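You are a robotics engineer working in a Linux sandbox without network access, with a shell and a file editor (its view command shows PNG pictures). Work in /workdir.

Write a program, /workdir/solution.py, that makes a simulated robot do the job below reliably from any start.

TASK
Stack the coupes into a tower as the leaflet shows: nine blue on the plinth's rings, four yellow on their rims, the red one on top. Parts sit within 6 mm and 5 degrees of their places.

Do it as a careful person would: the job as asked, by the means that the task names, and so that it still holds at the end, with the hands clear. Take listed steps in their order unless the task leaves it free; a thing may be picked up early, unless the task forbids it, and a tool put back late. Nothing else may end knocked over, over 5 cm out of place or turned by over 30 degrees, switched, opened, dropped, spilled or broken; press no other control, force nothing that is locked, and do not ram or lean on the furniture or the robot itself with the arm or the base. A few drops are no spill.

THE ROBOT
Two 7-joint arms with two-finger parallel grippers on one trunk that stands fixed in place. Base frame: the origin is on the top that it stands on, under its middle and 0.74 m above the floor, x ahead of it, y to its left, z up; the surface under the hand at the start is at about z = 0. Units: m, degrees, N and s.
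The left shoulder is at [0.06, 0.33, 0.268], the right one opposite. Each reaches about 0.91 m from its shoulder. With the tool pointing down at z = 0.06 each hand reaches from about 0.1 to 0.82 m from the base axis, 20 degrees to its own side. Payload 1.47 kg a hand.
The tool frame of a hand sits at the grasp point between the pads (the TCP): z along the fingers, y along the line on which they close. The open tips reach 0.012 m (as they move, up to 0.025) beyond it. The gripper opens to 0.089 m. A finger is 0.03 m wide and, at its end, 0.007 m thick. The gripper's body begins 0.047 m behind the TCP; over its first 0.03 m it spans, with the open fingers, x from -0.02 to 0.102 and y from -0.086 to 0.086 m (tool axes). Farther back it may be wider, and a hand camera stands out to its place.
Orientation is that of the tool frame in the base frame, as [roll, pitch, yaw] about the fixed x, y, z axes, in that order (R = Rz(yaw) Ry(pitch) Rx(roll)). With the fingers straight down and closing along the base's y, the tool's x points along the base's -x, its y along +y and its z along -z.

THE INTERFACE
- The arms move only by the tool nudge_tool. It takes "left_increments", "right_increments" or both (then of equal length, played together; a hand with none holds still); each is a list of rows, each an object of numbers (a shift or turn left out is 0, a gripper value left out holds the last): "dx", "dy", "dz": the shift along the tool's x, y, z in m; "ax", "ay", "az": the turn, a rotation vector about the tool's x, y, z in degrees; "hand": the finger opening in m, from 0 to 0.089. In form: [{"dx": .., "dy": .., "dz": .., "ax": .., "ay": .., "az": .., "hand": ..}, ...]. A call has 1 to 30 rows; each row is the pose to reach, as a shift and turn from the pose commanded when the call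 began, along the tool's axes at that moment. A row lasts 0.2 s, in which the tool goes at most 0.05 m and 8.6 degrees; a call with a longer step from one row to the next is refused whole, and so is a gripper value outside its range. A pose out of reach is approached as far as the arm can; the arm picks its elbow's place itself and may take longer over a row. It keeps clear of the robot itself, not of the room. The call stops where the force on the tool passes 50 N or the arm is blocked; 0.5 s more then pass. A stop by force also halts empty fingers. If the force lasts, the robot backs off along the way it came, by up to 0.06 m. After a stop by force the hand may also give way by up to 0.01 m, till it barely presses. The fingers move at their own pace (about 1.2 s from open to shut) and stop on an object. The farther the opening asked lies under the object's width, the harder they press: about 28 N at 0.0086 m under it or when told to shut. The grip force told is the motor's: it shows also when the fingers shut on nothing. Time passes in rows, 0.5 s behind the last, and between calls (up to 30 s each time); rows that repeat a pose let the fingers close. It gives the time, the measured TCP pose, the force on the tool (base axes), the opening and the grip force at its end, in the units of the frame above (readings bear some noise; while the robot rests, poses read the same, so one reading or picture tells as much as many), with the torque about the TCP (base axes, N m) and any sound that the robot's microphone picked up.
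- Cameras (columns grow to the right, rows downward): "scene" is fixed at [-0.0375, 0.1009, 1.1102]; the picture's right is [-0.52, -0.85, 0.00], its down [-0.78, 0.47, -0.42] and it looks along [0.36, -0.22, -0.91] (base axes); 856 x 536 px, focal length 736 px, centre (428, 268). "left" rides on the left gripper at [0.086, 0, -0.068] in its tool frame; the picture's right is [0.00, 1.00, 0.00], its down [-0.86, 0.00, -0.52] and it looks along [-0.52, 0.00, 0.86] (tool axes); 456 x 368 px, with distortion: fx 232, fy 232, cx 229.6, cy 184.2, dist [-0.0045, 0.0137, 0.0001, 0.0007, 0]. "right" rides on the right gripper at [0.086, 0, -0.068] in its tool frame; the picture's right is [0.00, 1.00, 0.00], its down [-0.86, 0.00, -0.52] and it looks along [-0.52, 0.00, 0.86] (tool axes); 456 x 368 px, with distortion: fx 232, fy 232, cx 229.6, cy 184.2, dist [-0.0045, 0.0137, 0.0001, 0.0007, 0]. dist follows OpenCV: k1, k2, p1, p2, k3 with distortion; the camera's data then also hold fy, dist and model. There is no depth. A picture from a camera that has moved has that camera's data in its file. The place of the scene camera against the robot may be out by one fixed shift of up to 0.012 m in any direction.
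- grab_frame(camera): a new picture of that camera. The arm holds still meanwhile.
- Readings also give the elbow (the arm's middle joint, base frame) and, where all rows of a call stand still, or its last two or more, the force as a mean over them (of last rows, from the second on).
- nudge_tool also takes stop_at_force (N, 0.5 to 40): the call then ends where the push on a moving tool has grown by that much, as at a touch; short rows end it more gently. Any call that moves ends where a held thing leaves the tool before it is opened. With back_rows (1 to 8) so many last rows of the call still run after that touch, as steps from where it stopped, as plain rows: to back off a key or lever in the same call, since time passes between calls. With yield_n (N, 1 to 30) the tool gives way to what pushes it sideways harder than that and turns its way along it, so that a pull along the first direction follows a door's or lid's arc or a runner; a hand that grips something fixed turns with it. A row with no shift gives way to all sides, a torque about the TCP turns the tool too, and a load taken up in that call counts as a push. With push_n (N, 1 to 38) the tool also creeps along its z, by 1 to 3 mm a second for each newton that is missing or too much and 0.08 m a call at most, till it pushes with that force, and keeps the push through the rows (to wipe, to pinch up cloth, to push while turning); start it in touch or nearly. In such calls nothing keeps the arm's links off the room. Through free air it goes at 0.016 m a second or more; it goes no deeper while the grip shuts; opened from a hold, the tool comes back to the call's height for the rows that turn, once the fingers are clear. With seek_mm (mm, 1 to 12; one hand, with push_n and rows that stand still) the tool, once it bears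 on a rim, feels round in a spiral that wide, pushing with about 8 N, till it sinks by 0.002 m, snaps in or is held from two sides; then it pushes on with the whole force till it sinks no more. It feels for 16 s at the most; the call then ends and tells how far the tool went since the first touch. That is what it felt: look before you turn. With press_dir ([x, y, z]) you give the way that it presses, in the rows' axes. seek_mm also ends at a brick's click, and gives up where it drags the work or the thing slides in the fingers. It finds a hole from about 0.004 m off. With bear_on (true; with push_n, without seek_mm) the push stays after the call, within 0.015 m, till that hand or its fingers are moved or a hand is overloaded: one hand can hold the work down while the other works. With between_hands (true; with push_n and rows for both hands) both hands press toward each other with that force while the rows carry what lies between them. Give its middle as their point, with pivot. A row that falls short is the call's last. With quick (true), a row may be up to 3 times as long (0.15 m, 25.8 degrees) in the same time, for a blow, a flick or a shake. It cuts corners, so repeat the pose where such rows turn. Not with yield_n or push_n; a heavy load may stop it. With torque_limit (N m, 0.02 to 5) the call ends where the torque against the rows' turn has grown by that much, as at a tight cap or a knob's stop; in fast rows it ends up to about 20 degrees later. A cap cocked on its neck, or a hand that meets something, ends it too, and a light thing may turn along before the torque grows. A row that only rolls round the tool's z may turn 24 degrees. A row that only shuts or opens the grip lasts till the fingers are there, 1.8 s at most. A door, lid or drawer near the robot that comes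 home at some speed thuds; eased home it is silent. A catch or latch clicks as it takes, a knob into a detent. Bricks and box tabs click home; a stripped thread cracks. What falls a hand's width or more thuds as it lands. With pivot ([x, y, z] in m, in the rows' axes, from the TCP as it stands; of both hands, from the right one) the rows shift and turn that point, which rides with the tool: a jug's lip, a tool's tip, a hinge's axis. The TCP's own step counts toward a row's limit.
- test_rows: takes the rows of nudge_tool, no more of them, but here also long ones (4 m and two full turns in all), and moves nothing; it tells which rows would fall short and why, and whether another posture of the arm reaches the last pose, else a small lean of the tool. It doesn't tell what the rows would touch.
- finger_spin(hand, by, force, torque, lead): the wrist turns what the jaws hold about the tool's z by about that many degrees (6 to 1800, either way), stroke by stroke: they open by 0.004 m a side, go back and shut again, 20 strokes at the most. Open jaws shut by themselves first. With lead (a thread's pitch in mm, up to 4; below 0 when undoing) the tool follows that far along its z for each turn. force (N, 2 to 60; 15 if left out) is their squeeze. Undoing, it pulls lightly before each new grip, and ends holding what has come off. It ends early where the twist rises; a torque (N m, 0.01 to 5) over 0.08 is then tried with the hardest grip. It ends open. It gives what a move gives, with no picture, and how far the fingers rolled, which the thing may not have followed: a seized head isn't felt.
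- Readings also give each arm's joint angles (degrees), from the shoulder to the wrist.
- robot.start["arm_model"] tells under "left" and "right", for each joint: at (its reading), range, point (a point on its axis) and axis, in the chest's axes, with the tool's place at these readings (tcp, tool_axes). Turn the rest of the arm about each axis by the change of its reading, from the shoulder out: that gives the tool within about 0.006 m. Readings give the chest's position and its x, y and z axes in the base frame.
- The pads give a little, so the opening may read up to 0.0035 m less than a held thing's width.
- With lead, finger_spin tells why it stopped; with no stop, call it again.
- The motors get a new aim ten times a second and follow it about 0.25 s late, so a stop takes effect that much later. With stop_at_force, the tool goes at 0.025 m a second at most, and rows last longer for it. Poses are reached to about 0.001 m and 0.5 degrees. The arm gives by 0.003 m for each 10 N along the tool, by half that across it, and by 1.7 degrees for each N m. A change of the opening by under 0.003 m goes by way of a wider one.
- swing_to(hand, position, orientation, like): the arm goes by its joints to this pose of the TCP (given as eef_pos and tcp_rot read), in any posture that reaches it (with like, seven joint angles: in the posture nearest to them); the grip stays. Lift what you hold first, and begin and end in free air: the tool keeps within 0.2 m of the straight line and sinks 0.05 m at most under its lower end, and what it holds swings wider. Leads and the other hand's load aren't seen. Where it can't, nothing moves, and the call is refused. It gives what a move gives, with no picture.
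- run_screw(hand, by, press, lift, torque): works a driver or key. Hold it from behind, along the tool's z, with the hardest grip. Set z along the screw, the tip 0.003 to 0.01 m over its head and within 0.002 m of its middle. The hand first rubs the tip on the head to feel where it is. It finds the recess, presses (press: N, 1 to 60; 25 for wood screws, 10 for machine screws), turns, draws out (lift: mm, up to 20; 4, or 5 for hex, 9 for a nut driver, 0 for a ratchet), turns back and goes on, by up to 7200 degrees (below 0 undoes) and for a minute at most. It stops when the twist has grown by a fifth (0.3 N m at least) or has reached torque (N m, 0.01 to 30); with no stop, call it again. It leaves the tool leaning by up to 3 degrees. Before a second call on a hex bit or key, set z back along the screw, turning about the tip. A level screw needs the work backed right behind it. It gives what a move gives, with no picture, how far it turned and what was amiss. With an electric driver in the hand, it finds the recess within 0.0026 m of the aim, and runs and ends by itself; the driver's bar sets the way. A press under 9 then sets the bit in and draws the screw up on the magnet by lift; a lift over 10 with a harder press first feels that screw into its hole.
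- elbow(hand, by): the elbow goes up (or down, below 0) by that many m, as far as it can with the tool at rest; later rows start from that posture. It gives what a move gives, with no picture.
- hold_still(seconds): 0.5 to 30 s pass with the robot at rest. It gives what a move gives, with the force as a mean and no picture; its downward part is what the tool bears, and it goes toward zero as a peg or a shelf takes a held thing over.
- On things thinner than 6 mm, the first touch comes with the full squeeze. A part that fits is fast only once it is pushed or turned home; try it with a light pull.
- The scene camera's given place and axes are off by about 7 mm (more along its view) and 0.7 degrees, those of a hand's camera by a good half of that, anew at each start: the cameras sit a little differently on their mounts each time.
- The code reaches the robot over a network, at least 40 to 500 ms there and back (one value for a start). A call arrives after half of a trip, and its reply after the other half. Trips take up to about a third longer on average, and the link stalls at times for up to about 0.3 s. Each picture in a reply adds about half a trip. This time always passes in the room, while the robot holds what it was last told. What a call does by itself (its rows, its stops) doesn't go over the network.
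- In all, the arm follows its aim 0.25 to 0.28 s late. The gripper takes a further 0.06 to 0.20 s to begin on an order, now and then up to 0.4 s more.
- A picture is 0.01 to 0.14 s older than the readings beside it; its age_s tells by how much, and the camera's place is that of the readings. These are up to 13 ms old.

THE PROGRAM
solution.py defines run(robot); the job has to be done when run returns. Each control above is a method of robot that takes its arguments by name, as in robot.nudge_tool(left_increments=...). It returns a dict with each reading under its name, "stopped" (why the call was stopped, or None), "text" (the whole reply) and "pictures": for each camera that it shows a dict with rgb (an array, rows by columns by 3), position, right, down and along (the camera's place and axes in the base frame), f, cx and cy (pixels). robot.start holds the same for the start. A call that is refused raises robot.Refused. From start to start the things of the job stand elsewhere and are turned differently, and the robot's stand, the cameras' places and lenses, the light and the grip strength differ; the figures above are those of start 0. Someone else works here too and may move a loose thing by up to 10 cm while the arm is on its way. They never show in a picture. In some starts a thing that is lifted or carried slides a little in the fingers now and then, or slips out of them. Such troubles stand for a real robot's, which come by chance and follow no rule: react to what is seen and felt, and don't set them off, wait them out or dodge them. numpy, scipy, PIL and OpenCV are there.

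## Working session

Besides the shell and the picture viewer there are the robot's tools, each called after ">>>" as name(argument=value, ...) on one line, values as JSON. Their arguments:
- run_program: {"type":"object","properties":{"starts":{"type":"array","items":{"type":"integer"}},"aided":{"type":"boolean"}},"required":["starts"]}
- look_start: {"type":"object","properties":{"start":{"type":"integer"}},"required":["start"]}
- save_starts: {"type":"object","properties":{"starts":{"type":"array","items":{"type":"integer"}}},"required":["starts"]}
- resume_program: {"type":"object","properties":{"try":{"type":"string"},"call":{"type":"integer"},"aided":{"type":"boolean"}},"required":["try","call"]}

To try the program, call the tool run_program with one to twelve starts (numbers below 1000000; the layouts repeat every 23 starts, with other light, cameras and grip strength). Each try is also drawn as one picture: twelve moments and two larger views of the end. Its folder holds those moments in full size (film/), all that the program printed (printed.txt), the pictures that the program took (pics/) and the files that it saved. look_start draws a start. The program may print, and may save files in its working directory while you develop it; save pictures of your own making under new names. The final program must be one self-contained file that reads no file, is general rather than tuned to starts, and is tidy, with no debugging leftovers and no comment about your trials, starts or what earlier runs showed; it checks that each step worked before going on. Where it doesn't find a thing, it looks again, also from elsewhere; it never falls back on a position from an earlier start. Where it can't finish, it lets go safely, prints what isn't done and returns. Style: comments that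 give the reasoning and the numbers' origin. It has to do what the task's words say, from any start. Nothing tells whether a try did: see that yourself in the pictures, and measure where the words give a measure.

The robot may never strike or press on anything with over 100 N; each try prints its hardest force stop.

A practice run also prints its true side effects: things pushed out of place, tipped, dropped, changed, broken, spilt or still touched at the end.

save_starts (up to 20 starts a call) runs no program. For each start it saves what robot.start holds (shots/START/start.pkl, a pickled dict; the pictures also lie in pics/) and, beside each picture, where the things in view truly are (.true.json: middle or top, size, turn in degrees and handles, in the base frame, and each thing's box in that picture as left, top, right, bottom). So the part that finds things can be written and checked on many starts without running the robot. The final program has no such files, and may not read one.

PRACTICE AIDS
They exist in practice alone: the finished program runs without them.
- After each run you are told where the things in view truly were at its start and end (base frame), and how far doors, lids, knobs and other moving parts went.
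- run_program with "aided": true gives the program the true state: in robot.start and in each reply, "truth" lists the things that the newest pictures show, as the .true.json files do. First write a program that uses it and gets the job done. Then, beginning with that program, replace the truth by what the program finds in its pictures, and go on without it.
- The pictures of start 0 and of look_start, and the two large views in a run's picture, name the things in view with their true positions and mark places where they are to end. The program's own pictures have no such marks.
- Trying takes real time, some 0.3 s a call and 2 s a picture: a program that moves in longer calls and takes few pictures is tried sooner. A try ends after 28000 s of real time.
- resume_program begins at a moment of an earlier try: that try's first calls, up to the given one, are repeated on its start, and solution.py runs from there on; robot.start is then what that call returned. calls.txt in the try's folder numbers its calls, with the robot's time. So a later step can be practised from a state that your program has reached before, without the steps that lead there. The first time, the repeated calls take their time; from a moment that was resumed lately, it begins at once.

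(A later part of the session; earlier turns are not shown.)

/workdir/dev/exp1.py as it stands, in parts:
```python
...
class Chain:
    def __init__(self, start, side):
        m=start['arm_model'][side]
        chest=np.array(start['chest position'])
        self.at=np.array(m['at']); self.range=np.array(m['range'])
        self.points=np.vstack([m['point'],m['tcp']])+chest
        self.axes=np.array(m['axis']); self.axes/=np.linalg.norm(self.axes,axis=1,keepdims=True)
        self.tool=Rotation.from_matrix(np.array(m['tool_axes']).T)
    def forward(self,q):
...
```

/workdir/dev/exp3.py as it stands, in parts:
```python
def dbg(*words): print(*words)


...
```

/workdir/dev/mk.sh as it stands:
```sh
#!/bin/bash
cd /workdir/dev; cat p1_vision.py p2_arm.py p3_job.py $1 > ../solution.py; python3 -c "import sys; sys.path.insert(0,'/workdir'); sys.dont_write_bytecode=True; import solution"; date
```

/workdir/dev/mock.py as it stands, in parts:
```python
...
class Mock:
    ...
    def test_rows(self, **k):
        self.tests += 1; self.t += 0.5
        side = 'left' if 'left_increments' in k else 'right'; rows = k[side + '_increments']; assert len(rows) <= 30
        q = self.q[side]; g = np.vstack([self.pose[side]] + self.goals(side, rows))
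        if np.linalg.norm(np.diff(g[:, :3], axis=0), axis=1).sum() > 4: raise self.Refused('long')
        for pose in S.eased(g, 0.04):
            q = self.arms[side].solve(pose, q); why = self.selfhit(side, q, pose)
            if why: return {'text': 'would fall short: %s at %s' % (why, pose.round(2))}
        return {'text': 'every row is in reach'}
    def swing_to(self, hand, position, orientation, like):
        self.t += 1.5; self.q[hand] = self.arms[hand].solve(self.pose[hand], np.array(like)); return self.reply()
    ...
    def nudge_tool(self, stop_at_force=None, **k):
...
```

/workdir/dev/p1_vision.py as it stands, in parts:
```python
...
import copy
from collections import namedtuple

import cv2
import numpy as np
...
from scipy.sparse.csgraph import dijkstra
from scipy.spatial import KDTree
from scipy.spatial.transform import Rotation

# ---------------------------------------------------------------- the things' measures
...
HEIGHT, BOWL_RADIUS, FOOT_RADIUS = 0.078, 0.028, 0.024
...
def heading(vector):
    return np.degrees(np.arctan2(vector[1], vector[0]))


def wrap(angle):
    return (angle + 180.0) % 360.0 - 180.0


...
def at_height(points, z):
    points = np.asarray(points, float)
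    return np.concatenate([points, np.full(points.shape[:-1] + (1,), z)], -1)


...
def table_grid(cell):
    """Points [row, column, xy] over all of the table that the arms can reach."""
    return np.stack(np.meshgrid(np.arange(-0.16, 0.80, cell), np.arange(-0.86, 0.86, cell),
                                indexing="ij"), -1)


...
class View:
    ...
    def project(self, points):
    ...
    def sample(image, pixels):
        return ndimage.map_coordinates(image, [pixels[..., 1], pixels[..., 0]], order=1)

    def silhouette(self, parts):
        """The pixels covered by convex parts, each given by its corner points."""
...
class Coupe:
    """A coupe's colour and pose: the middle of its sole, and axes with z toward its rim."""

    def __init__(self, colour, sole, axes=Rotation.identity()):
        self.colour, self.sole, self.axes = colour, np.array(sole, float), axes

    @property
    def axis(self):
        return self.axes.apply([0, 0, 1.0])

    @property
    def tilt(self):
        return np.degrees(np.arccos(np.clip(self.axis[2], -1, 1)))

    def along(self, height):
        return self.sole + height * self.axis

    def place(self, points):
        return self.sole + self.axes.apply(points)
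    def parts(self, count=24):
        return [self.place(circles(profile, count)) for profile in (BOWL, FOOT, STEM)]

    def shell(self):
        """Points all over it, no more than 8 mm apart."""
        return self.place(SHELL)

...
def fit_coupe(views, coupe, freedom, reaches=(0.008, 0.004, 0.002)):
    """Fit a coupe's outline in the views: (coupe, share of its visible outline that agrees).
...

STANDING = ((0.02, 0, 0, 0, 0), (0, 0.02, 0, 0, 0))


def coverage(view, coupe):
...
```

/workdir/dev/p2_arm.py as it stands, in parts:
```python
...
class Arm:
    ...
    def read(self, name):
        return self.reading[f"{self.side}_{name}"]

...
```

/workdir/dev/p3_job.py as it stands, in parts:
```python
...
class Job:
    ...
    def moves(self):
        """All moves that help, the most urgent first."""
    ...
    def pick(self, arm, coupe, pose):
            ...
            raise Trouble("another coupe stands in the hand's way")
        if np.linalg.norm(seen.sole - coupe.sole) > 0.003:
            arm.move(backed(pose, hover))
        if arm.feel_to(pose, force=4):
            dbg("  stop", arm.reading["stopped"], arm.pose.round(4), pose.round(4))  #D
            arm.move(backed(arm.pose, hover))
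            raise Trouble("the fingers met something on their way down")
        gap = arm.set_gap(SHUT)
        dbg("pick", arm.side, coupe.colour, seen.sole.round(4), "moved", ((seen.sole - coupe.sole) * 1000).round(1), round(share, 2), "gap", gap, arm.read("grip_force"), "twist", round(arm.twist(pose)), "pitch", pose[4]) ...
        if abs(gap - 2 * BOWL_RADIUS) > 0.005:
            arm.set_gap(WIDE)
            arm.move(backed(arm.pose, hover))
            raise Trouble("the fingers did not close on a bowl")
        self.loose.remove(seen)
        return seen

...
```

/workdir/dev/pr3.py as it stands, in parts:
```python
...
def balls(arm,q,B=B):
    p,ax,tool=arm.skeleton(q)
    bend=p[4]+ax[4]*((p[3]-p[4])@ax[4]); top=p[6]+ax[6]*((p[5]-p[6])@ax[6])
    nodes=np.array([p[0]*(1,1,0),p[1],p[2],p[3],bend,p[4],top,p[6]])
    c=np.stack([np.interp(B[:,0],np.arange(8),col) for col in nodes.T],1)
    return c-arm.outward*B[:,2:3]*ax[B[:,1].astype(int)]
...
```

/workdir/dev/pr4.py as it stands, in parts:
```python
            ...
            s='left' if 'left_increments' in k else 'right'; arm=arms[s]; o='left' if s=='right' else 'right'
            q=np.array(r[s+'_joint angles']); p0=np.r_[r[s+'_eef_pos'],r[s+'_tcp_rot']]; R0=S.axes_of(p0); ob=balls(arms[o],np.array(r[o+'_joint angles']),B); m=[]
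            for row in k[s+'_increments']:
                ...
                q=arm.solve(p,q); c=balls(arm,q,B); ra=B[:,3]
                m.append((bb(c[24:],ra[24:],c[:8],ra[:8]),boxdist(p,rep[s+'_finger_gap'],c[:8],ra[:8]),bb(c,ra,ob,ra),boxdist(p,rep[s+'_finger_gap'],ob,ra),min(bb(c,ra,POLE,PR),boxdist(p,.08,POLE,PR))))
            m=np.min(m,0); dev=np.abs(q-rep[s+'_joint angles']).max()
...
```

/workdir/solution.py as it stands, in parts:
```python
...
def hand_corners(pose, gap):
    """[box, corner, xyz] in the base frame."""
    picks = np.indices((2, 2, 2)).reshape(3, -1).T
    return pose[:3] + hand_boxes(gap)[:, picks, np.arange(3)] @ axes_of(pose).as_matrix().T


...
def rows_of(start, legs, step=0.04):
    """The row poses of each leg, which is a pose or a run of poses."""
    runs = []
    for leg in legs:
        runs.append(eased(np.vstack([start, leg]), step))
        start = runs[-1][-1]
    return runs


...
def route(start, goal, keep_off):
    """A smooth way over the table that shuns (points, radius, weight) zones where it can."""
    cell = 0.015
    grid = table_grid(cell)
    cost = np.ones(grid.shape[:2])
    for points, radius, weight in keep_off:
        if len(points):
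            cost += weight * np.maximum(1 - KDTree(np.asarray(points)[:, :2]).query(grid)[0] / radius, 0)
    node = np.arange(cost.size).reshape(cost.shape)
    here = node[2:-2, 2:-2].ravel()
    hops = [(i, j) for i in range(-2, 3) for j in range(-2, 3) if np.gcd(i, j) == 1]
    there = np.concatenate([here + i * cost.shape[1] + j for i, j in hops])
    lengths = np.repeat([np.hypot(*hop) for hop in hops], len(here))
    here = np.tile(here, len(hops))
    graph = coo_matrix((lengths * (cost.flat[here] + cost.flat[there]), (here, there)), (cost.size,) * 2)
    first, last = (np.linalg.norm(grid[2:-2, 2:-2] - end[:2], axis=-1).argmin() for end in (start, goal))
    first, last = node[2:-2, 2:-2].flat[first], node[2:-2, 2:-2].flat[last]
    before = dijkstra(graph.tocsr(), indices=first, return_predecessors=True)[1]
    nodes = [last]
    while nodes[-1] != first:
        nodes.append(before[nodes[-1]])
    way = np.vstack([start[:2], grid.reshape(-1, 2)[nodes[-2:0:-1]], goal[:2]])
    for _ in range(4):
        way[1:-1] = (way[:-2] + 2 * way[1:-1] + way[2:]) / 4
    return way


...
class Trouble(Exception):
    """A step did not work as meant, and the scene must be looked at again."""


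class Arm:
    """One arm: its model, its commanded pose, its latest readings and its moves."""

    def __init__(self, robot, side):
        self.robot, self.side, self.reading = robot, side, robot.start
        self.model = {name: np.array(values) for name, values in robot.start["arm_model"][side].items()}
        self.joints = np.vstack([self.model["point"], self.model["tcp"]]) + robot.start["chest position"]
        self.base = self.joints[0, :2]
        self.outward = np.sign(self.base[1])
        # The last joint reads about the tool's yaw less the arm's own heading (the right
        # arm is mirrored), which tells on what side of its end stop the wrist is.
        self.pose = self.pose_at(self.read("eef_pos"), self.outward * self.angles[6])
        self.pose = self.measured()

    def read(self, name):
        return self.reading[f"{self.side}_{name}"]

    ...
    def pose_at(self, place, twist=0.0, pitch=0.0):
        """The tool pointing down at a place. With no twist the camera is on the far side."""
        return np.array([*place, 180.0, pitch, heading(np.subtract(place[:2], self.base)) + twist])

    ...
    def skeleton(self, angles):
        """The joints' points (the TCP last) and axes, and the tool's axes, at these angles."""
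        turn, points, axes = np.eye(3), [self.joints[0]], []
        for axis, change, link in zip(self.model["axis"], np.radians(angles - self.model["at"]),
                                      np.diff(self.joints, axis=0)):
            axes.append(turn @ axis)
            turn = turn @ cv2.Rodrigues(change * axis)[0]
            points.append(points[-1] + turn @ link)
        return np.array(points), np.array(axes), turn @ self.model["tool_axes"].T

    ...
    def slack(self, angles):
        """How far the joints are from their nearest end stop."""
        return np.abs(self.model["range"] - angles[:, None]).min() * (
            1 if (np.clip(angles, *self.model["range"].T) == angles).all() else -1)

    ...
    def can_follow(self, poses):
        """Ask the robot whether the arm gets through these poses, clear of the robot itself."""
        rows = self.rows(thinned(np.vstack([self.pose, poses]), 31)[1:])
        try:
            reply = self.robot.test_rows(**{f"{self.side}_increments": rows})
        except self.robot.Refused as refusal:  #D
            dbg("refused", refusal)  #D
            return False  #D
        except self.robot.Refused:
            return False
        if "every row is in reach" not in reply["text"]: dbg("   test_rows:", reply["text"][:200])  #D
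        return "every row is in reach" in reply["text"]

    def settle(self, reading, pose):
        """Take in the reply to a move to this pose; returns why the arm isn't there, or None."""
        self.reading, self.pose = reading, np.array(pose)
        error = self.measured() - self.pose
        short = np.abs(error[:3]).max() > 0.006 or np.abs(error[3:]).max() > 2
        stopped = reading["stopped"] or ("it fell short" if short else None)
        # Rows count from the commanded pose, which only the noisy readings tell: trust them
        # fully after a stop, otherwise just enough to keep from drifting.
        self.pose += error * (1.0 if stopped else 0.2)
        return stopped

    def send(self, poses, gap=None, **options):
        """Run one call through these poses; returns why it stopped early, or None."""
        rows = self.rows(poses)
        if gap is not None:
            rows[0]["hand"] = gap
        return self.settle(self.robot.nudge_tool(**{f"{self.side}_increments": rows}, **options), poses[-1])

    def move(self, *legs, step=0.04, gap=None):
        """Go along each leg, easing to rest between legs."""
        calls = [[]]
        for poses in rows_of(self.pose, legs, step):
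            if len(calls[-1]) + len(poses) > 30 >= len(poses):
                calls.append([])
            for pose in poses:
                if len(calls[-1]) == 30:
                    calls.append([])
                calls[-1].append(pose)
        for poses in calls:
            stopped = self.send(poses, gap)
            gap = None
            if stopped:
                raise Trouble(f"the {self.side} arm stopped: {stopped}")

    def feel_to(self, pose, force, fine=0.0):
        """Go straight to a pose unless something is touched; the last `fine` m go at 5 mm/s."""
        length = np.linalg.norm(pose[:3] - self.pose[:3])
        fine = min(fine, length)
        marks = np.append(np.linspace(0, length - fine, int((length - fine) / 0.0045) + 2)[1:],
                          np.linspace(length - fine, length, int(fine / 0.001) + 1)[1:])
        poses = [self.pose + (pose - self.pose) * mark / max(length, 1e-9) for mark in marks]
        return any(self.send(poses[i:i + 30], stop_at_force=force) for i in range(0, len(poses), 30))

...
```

View /tmp/v.png

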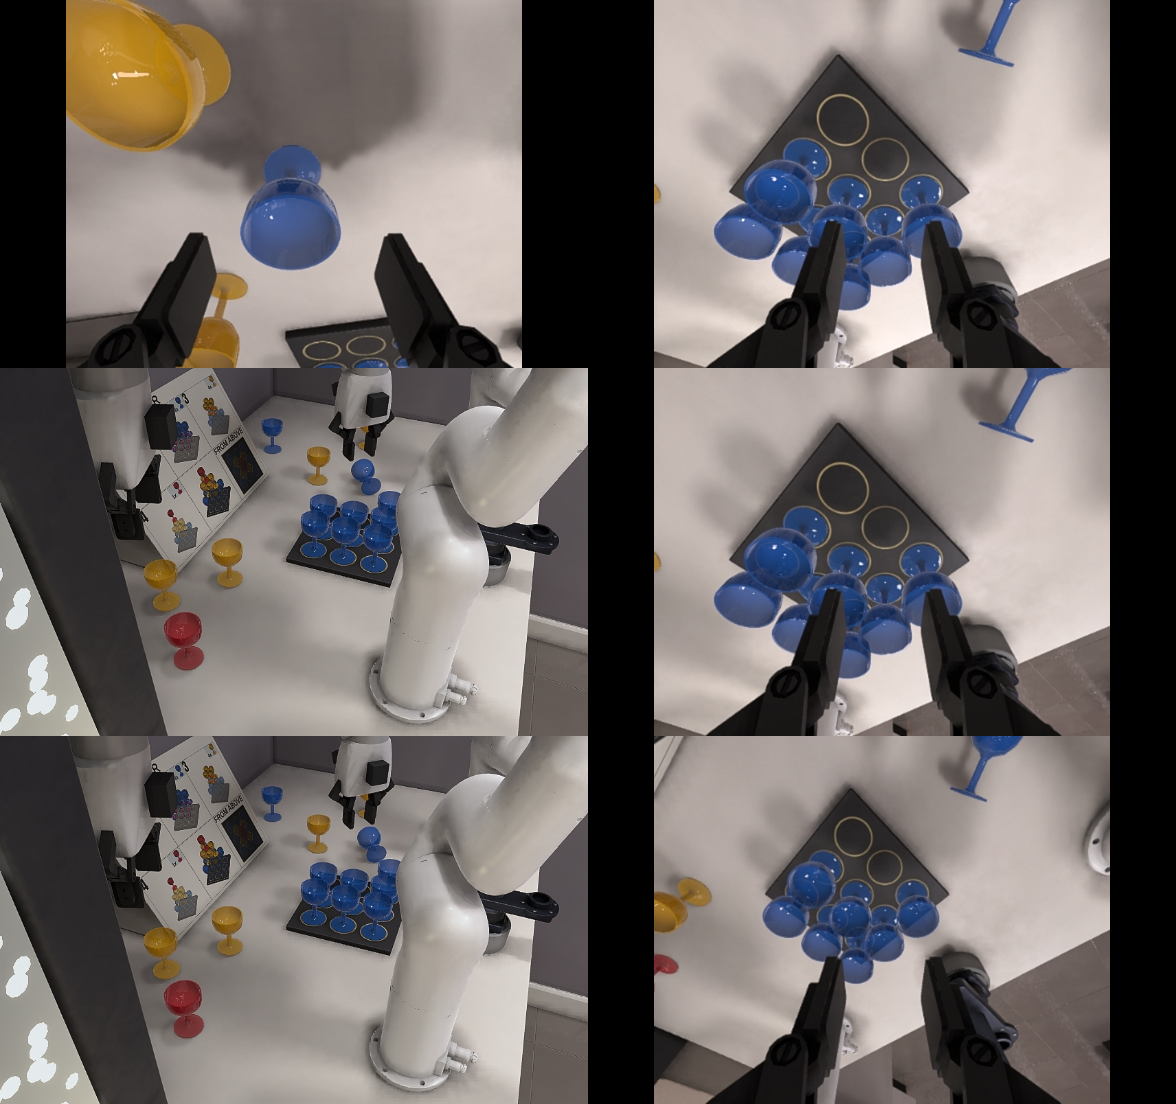

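```bash
cd /workdir/dev; mkdir -p v2; cp p1_vision.py p2_arm.py p3_job.py mock.py v2/; python3 - <<'E'
s=open('p1_vision.py').read()
s=s.replace("from scipy.spatial import KDTree\n","from scipy.spatial import KDTree\nfrom scipy.spatial.distance import cdist\n")
s=s.replace("from collections import namedtuple\n","from collections import namedtuple\nfrom itertools import islice\n")
s=s.replace('''    def along(self, height):''','''    @property
    def fallen(self):
        return self.tilt > 8

    def along(self, height):''')
s=s.replace('''STANDING = ((0.02, 0, 0, 0, 0), (0, 0.02, 0, 0, 0))
''','''STANDING = ((0.02, 0, 0, 0, 0), (0, 0.02, 0, 0, 0))
ANYHOW = np.diag((0.02, 0.02, 0.02, 20, 20))
''')
s+='''

def stray_coupe(views, colour):
    """The coupe, in any attitude, that best explains the views' colour: (coupe, share), or None.

    The bowl is where the rays through thick patches of colour cross. Round that point, the
    axis is turned till the silhouettes cover the most colour and the least ground.
    """
    grid = table_grid(0.006).reshape(-1, 2)
    points = np.concatenate([at_height(grid, z) for z in np.arange(0.016, 0.24, 0.008)])
    thickness = []
    for view in views:
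        coloured = cv2.morphologyEx(np.uint8(view.tint[colour] > 0.5), cv2.MORPH_CLOSE, np.ones((3, 3), np.uint8))
        depth = cv2.distanceTransform(coloured | (view.clear < 0.5), cv2.DIST_L2, 3)
        pixels = view.project(points)
        metres = np.minimum(view.sample(depth, pixels) * (points - view.position) @ view.axes[2] / view.focal[0], 0.022)
        thickness.append(np.where(view.sample(view.clear, pixels) > 0.5, metres - 0.008, 0))
    return None
'''
E
echo
```

```text
(no output)
```

```bash
cd /workdir/dev; cat > p2_arm.py <<'E'


# ---------------------------------------------------------------- the robot's shape
# A tool pose is [x, y, z, roll, pitch, yaw] as the robot reads it, with roll near 180 and the
# yaw (the heading of the camera's side) not wrapped. A pitch above 0 lowers the camera.
# A ball is [x, y, z, radius].

WIDE, AJAR, SHUT = 0.080, 0.066, 0.040   # to come over a bowl, to let go, to grip with full force

# The links, measured to about 0.01 by aiming one hand at the other arm with test_rows. Each
# runs between two marks on the chain floor (0), shoulder, upper arm's end, elbow, forearm's
# start, wrist, last motor, flange, TCP (8), and lies inward of it along a joint's axis.
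LINKS = (  # from, to, joint, inward, radius
    (0.15, 1.00, 1, 0.000, 0.065), (1.00, 1.36, 1, 0.076, 0.064), (1.30, 1.75, 3, 0.015, 0.058),
    (1.82, 3.00, 3, 0.028, 0.062), (3.00, 4.25, 3, -0.065, 0.058), (4.00, 4.50, 3, 0.000, 0.058),
    (4.70, 5.00, 5, -0.045, 0.055), (5.00, 6.80, 5, 0.000, 0.057), (7.20, 7.70, 5, 0.000, 0.105))
BEADS = np.array([(mark, *link[2:]) for link in LINKS for mark in np.linspace(*link[:2], 4)])
TRUNK, SWINGING, WRIST = slice(0, 8), slice(4, 32), slice(24, 32)

# The camera pole between the arms, measured the same way; it leans back.
POLE = np.array([(0, 0, 0, 0.056), (0, 0, 0.07, 0.038)]
                + [(0.03 - 0.31 * z, 0, z, 0.038) for z in np.arange(0.11, 0.7, 0.04)])


def axes_of(pose):
    return Rotation.from_euler("xyz", pose[3:], degrees=True)


def shifted(pose, by):
    return pose + np.pad(by, (0, 6 - len(by)))


def raised(pose, by):
    return shifted(pose, (0, 0, by))


def backed(pose, z):
    """The pose drawn back along its fingers, but at 45 degrees or steeper, to the height z."""
    fingers = axes_of(pose).apply([0, 0, 1.0])
    sideways = fingers[:2] / max(-fingers[2], np.linalg.norm(fingers[:2]))
    return shifted(pose, np.append(-sideways, 1) * (z - pose[2]))


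def hand_boxes(gap):
    """[box, (low, high), xyz] in tool axes: fingers, their links, housing and camera."""
    # The tips swing on an arc: 0.012 beyond the TCP when open, 0.025 when shut.
    pad, tip = gap / 2, 0.012 + 0.013 * np.sqrt(max(1 - (gap / 0.089) ** 2, 0))
    return np.array([
        [(-0.015, pad, tip - 0.042), (0.015, pad + 0.012, tip)],
        [(-0.015, -pad - 0.012, tip - 0.042), (0.015, -pad, tip)],
        [(-0.020, pad, -0.09), (0.020, pad + 0.042, tip - 0.042)],
        [(-0.020, -pad - 0.042, -0.09), (0.020, -pad, tip - 0.042)],
        [(-0.020, -0.040, -0.09), (0.020, 0.040, -0.047)],
        [(-0.040, -0.065, -0.15), (0.040, 0.065, -0.077)],
        [(0.040, -0.022, -0.15), (0.104, 0.022, -0.047)]])


def hand_corners(pose, gap):
    """[box, corner, xyz] in the base frame."""
    picks = np.indices((2, 2, 2)).reshape(3, -1).T
    return pose[:3] + hand_boxes(gap)[:, picks, np.arange(3)] @ axes_of(pose).as_matrix().T


def hand_depth(pose):
    """How far the hand reaches under its TCP when it holds a bowl."""
    return pose[2] - hand_corners(pose, 2 * BOWL_RADIUS)[..., 2].min()


def clearance(pose, gap, things):
    """The least distance, up to 0.05, between the hand and these points or balls."""
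    local, radii = (things[:, :3] - pose[:3]) @ axes_of(pose).as_matrix(), things[:, 3:].sum(1)
    near = (np.abs(local - (0.03, 0, -0.065)) < np.add.outer(radii, (0.125, 0.14, 0.14))).all(1)
    boxes, local = hand_boxes(gap), local[near, None]
    outside = np.maximum(np.maximum(boxes[:, 0] - local, local - boxes[:, 1]), 0)
    return (np.linalg.norm(outside, axis=-1) - radii[near, None]).min(initial=0.05)


def between(balls, things):
    """The least distance between balls and other balls or points."""
    return (cdist(balls[:, :3], things[:, :3]) - balls[:, 3:] - things[:, 3:].sum(1)).min(initial=1.0)


# ---------------------------------------------------------------- paths

def eased(poses, step):
    """Row poses along a path, a step or 8.3 degrees (8.6 may be) apart at most, with gentler
    first and last rows so that the arm settles."""
    change = np.diff(poses, axis=0)
    rows = np.maximum(np.linalg.norm(change[:, :3], axis=1) / step, np.abs(change[:, 3:]).sum(1) / 8.3)
    along = np.append(0, np.cumsum(rows + 1e-6))
    speeds = np.ones(int(np.ceil(along[-1] + 1.6)))
    speeds[0] *= 0.5
    speeds[-2:] *= (0.65, 0.25)
    marks = np.cumsum(speeds) / speeds.sum() * along[-1]
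    return np.stack([np.interp(marks, along, column) for column in poses.T], 1)


def rows_of(start, legs, step=0.04):
    """The row poses of each leg, which is a pose or a run of poses."""
    runs = []
    for leg in legs:
        runs.append(eased(np.vstack([start, leg]), step))
        start = runs[-1][-1]
    return runs


def route(start, goal, keep_off):
    """A smooth way over the table that shuns (points, radius, weight) zones where it can."""
    cell = 0.015
    grid = table_grid(cell)
    cost = np.ones(grid.shape[:2])
    for points, radius, weight in keep_off:
        if len(points):
            cost += weight * np.maximum(1 - KDTree(np.asarray(points)[:, :2]).query(grid)[0] / radius, 0)
    node = np.arange(cost.size).reshape(cost.shape)
    here = node[2:-2, 2:-2].ravel()
    hops = [(i, j) for i in range(-2, 3) for j in range(-2, 3) if np.gcd(i, j) == 1]
    there = np.concatenate([here + i * cost.shape[1] + j for i, j in hops])
    lengths = np.repeat([np.hypot(*hop) for hop in hops], len(here))
    here = np.tile(here, len(hops))
    graph = coo_matrix((lengths * (cost.flat[here] + cost.flat[there]), (here, there)), (cost.size,) * 2)
    first, last = (np.linalg.norm(grid[2:-2, 2:-2] - end[:2], axis=-1).argmin() for end in (start, goal))
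    first, last = node[2:-2, 2:-2].flat[first], node[2:-2, 2:-2].flat[last]
    before = dijkstra(graph.tocsr(), indices=first, return_predecessors=True)[1]
    nodes = [last]
    while nodes[-1] != first:
        nodes.append(before[nodes[-1]])
    way = np.vstack([start[:2], grid.reshape(-1, 2)[nodes[-2:0:-1]], goal[:2]])
    for _ in range(4):
        way[1:-1] = (way[:-2] + 2 * way[1:-1] + way[2:]) / 4
    return way


# ---------------------------------------------------------------- an arm

class Trouble(Exception):
    """A step did not work as meant, and the scene must be looked at again."""


class Arm:
    """One arm: its model, its commanded pose, its latest readings and its moves."""

    def __init__(self, robot, side):
        self.robot, self.side, self.reading = robot, side, robot.start
        self.model = {name: np.array(values) for name, values in robot.start["arm_model"][side].items()}
        self.joints = np.vstack([self.model["point"], self.model["tcp"]]) + robot.start["chest position"]
        self.base = self.joints[0, :2]
        self.outward = np.sign(self.base[1])
        # The last joint reads about the tool's yaw less the arm's own heading (the right
        # arm is mirrored), which tells on what side of its end stop the wrist is.
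        self.pose = self.pose_at(self.read("eef_pos"), self.outward * self.angles[6])
        self.pose = self.measured()

    def read(self, name):
        return self.reading[f"{self.side}_{name}"]

    @property
    def angles(self):
        return np.array(self.read("joint angles"))

    @property
    def holding(self):
        """Told to shut, empty fingers go to SHUT; round a bowl they stay well over that."""
        return self.read("grip_force") > 8 and self.read("finger_gap") > SHUT + 0.004

    def measured(self):
        pose = np.concatenate([self.read("eef_pos"), self.read("tcp_rot")])
        pose[3:] = self.pose[3:] + wrap(pose[3:] - self.pose[3:])
        return pose

    def reach(self, place):
        return np.linalg.norm(np.asarray(place)[..., :2] - self.base, axis=-1)

    def bearing(self, place):
        return heading((np.asarray(place)[..., :2] - self.base).T)

    def pose_at(self, place, twist=0.0, pitch=0.0):
        """The tool pointing down at a place. With no twist the camera is on the far side."""
        return np.array([*place, 180.0, pitch, self.bearing(place) + twist])

    def twist(self, pose):
        return pose[5] - self.bearing(pose)

    # ------------------------------------------------------------ the model

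    def skeleton(self, angles):
        """The joints' points (the TCP last) and axes, and the tool's axes, at these angles."""
        turn, points, axes = np.eye(3), [self.joints[0]], []
        for axis, change, link in zip(self.model["axis"], np.radians(angles - self.model["at"]),
                                      np.diff(self.joints, axis=0)):
            axes.append(turn @ axis)
            turn = turn @ cv2.Rodrigues(change * axis)[0]
            points.append(points[-1] + turn @ link)
        return np.array(points), np.array(axes), turn @ self.model["tool_axes"].T

    def bulk(self, angles):
        """The balls that hold the arm and its hand."""
        points, axes, _ = self.skeleton(angles)
        forearm, motor = (points[i] + axes[i] * ((points[i - 1] - points[i]) @ axes[i]) for i in (4, 6))
        chain = np.array([points[0] * (1, 1, 0), *points[1:4], forearm, points[4], motor, *points[6:]])
        middles = np.maximum(1 - np.abs(BEADS[:, :1] - np.arange(len(chain))), 0) @ chain
        return np.hstack([middles - self.outward * BEADS[:, 2:3] * axes[BEADS[:, 1].astype(int)], BEADS[:, 3:]])

    def slack(self, angles):
        """How far the joints are from their nearest end stop."""
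        return min((angles - self.model["range"][:, 0]).min(), (self.model["range"][:, 1] - angles).min())

    def solve(self, pose, angles, swivel=None):
        """The joint angles for a pose, or None; swivel holds the third joint at that angle.

        The least change of the angles, which this finds, is also the robot's choice as long
        as that keeps it clear of itself: the elbows agree to about 5 mm.
        """
        goal, free = axes_of(pose).as_matrix(), (np.arange(7) != 2) | (swivel is None)
        if swivel is not None:
            angles = angles + (swivel - angles[2]) * np.array([-1, 0, 1, 0, 0, 0, 0])
        for _ in range(15):
            points, axes, tool = self.skeleton(angles)
            error = np.append(pose[:3] - points[-1], 0.3 * cv2.Rodrigues(goal @ tool.T)[0])
            if np.abs(error).max() < 0.001:
                return angles
            jacobian = np.hstack([np.cross(axes, points[-1] - points[:-1]), 0.3 * axes]).T * free
            step = np.degrees(jacobian.T @ np.linalg.solve(jacobian @ jacobian.T + 1e-5 * np.eye(6), error))
            angles = angles + step / max(np.abs(step).max() / 25, 1)
        return None

    def posture(self, pose, swivel=0.0):
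        """The angles for a pose with the elbow on top, or None."""
        guess = np.array([-self.outward * self.bearing(pose), -10, 0, 130, 0, 60, self.outward * self.twist(pose)])
        return self.solve(pose, guess, swivel)

    # ------------------------------------------------------------ moves

    def rows(self, poses):
        back, turn, rows = axes_of(self.pose).inv(), np.zeros(3), []
        for pose in poses:
            # Past half a turn, the rotation vector must go on growing and not flip.
            short = (back * axes_of(pose)).as_rotvec(degrees=True)
            turn = min(short, short * (1 - 360 / (np.linalg.norm(short) + 1e-9)), key=lambda v: np.linalg.norm(v - turn))
            rows.append(dict(zip(("dx", "dy", "dz", "ax", "ay", "az"),
                                 back.apply(pose[:3] - self.pose[:3]).tolist() + turn.tolist())))
        return rows

    def can_follow(self, legs):
        """Ask the robot whether the arm gets along these legs, clear of the robot itself."""
        runs = rows_of(self.pose, legs)
        # It takes 30 rows: thin each leg evenly but keep its end.
        stride = int(np.ceil(sum(map(len, runs)) / (30 - len(runs))))
        rows = self.rows(np.vstack([poses[::-stride][::-1] for poses in runs]))
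        try:
            reply = self.robot.test_rows(**{f"{self.side}_increments": rows})
        except self.robot.Refused as refusal:  #D
            dbg("refused", refusal)  #D
            return False  #D
        except self.robot.Refused:
            return False
        if "every row is in reach" not in reply["text"]: dbg("   TEST_ROWS:", reply["text"][:200])  #D
        return "every row is in reach" in reply["text"]

    def settle(self, reading, pose):
        """Take in the reply to a move to this pose; returns why the arm isn't there, or None."""
        self.reading, self.pose = reading, np.array(pose)
        error = self.measured() - self.pose
        short = np.abs(error[:3]).max() > 0.006 or np.abs(error[3:]).max() > 3
        stopped = reading["stopped"] or ("it fell short" if short else None)
        # Rows count from the commanded pose, which only the noisy readings tell: trust them
        # fully after a stop, otherwise just enough to keep from drifting.
        self.pose += error * (1.0 if stopped else 0.2)
        return stopped

    def send(self, poses, gap=None, **options):
        """Run one call through these poses; returns why it stopped early, or None."""
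        rows = self.rows(poses)
        if gap is not None:
            rows[0]["hand"] = gap
        return self.settle(self.robot.nudge_tool(**{f"{self.side}_increments": rows}, **options), poses[-1])

    def move(self, *legs, step=0.04, gap=None):
        """Go along each leg, easing to rest between legs."""
        calls = [[]]
        for poses in rows_of(self.pose, legs, step):
            if calls[-1] and len(calls[-1]) + len(poses) > 30:
                calls.append([])
            for pose in poses:
                if len(calls[-1]) == 30:
                    calls.append([])
                calls[-1].append(pose)
        for poses in calls:
            stopped = self.send(poses, gap)
            gap = None
            if stopped:
                raise Trouble(f"the {self.side} arm stopped: {stopped}")

    def feel_to(self, pose, force, fine=0.0):
        """Go straight to a pose unless something is touched; the last `fine` m go at 5 mm/s."""
        length = np.linalg.norm(pose[:3] - self.pose[:3])
        fine = min(fine, length)
        marks = np.append(np.linspace(0, length - fine, int((length - fine) / 0.0045) + 2)[1:],
                          np.linspace(length - fine, length, int(fine / 0.001) + 1)[1:])
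        poses = [self.pose + (pose - self.pose) * mark / max(length, 1e-9) for mark in marks]
        return any(self.send(poses[i:i + 30], stop_at_force=force) for i in range(0, len(poses), 30))

    def set_gap(self, gap):
        self.send([self.pose], gap)
        return self.read("finger_gap")

    def swivel_to(self, swivel):
        """Swing the elbow round the resting tool, in steps so short that the tool hardly strays."""
        for step in np.linspace(self.angles[2], swivel, int((abs(swivel - self.angles[2]) + 26) / 30) + 1)[1:]:
            angles = self.solve(self.pose, self.angles, step)
            if angles is None:
                raise Trouble(f"the {self.side} elbow can't swing round")
            if self.settle(self.robot.swing_to(hand=self.side, position=self.pose[:3].tolist(), like=angles.tolist(),
                                               orientation=wrap(self.pose[3:]).tolist()), self.pose):
                raise Trouble(f"the {self.side} elbow was stopped")
E
python3 - <<'E'
s=open('/workdir/dev/p1_vision.py').read()
s=s.replace("from scipy.spatial import KDTree\n","from scipy.spatial import KDTree\nfrom scipy.spatial.distance import cdist\n")
s=s.replace("from collections import namedtuple\n","from collections import namedtuple\nfrom itertools import islice\n")
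s=s.replace('''    def along(self, height):''','''    @property
    def fallen(self):
        return self.tilt > 8

    def along(self, height):''')
s=s.replace('''STANDING = ((0.02, 0, 0, 0, 0), (0, 0.02, 0, 0, 0))
''','''STANDING = ((0.02, 0, 0, 0, 0), (0, 0.02, 0, 0, 0))
ANYHOW = np.diag((0.02, 0.02, 0.02, 20, 20))
''')
s=s.rstrip('\n')+'''


def bowl_places(views, colour):
    """Places, the likeliest first, where rays through thick patches of a colour cross."""
    grid = table_grid(0.006).reshape(-1, 2)
    points = np.concatenate([at_height(grid, z) for z in np.arange(0.016, 0.24, 0.008)])
    score, backers = np.zeros(len(points)), np.zeros(len(points))
    for view in views:
        # What is masked may hide more of a bowl, so it doesn't make a patch thinner.
        patches = cv2.medianBlur(np.uint8((view.tint[colour] > 0.5) | (view.clear < 0.5)), 3)
        pixels = view.project(points)
        seen = view.sample(view.clear, pixels) > 0.5
        thickness = (view.sample(cv2.distanceTransform(patches, cv2.DIST_L2, 3), pixels)
                     * ((points - view.position) @ view.axes[2]) / view.focal[0])
        score += seen * (np.minimum(thickness, BOWL_RADIUS) - 0.006)
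        backers += seen & (thickness > 0.010)
    score[backers < 2] = 0
    while score.max() > 0.012:
        place = points[score.argmax()]
        score[np.linalg.norm(points - place, axis=1) < 0.03] = 0
        yield place


def explained(views, coupe):
    """The coloured less the uncoloured area under a coupe's silhouettes, in bowls."""
    total = 0.0
    for view in views:
        under = view.silhouette(coupe.parts(12))
        scale = (np.linalg.norm(coupe.along(0.05) - view.position) / view.focal[0] / BOWL_RADIUS) ** 2 / np.pi
        total += scale * ((2 * view.tint[coupe.colour][under] - 1) * view.clear[under]).sum()
    return total


def stray_coupe(views, colour):
    """The coupe, in any attitude, that best explains the views' patches of a colour, or None."""
    attitudes = [Rotation.from_euler("yz", (tilt, angle), degrees=True) for tilt in (0, 30, 60, 87, 115, 145, 180)
                 for angle in np.linspace(0, 360, int(16 * np.sin(np.radians(tilt))) + 1, endpoint=False)]
    fits = []
    for place in islice(bowl_places(views, colour), 3):
        trials = [Coupe(colour, place - axes.apply([0, 0, 0.06]), axes) for axes in attitudes]
        for trial in sorted(trials, key=lambda trial: -explained(views, trial))[:4]:
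            coupe, share = fit_coupe(views, trial, ANYHOW, reaches=(0.014, 0.01, 0.006, 0.004, 0.002))
            if share > 0.5 and coupe.shell()[:, 2].min() > -0.006:
                fits.append((explained(views, coupe) * share, coupe))
    if fits: dbg("  stray fits", [(round(g, 2), c.along(0.06).round(3), round(c.tilt)) for g, c in fits])  #D
    gain, coupe = max(fits, key=lambda fit: fit[0], default=(0.0, None))
    return coupe if gain > 0.6 else None
'''
open('/workdir/dev/p1_vision.py','w').write(s)
E
```

```text
(no output)
```

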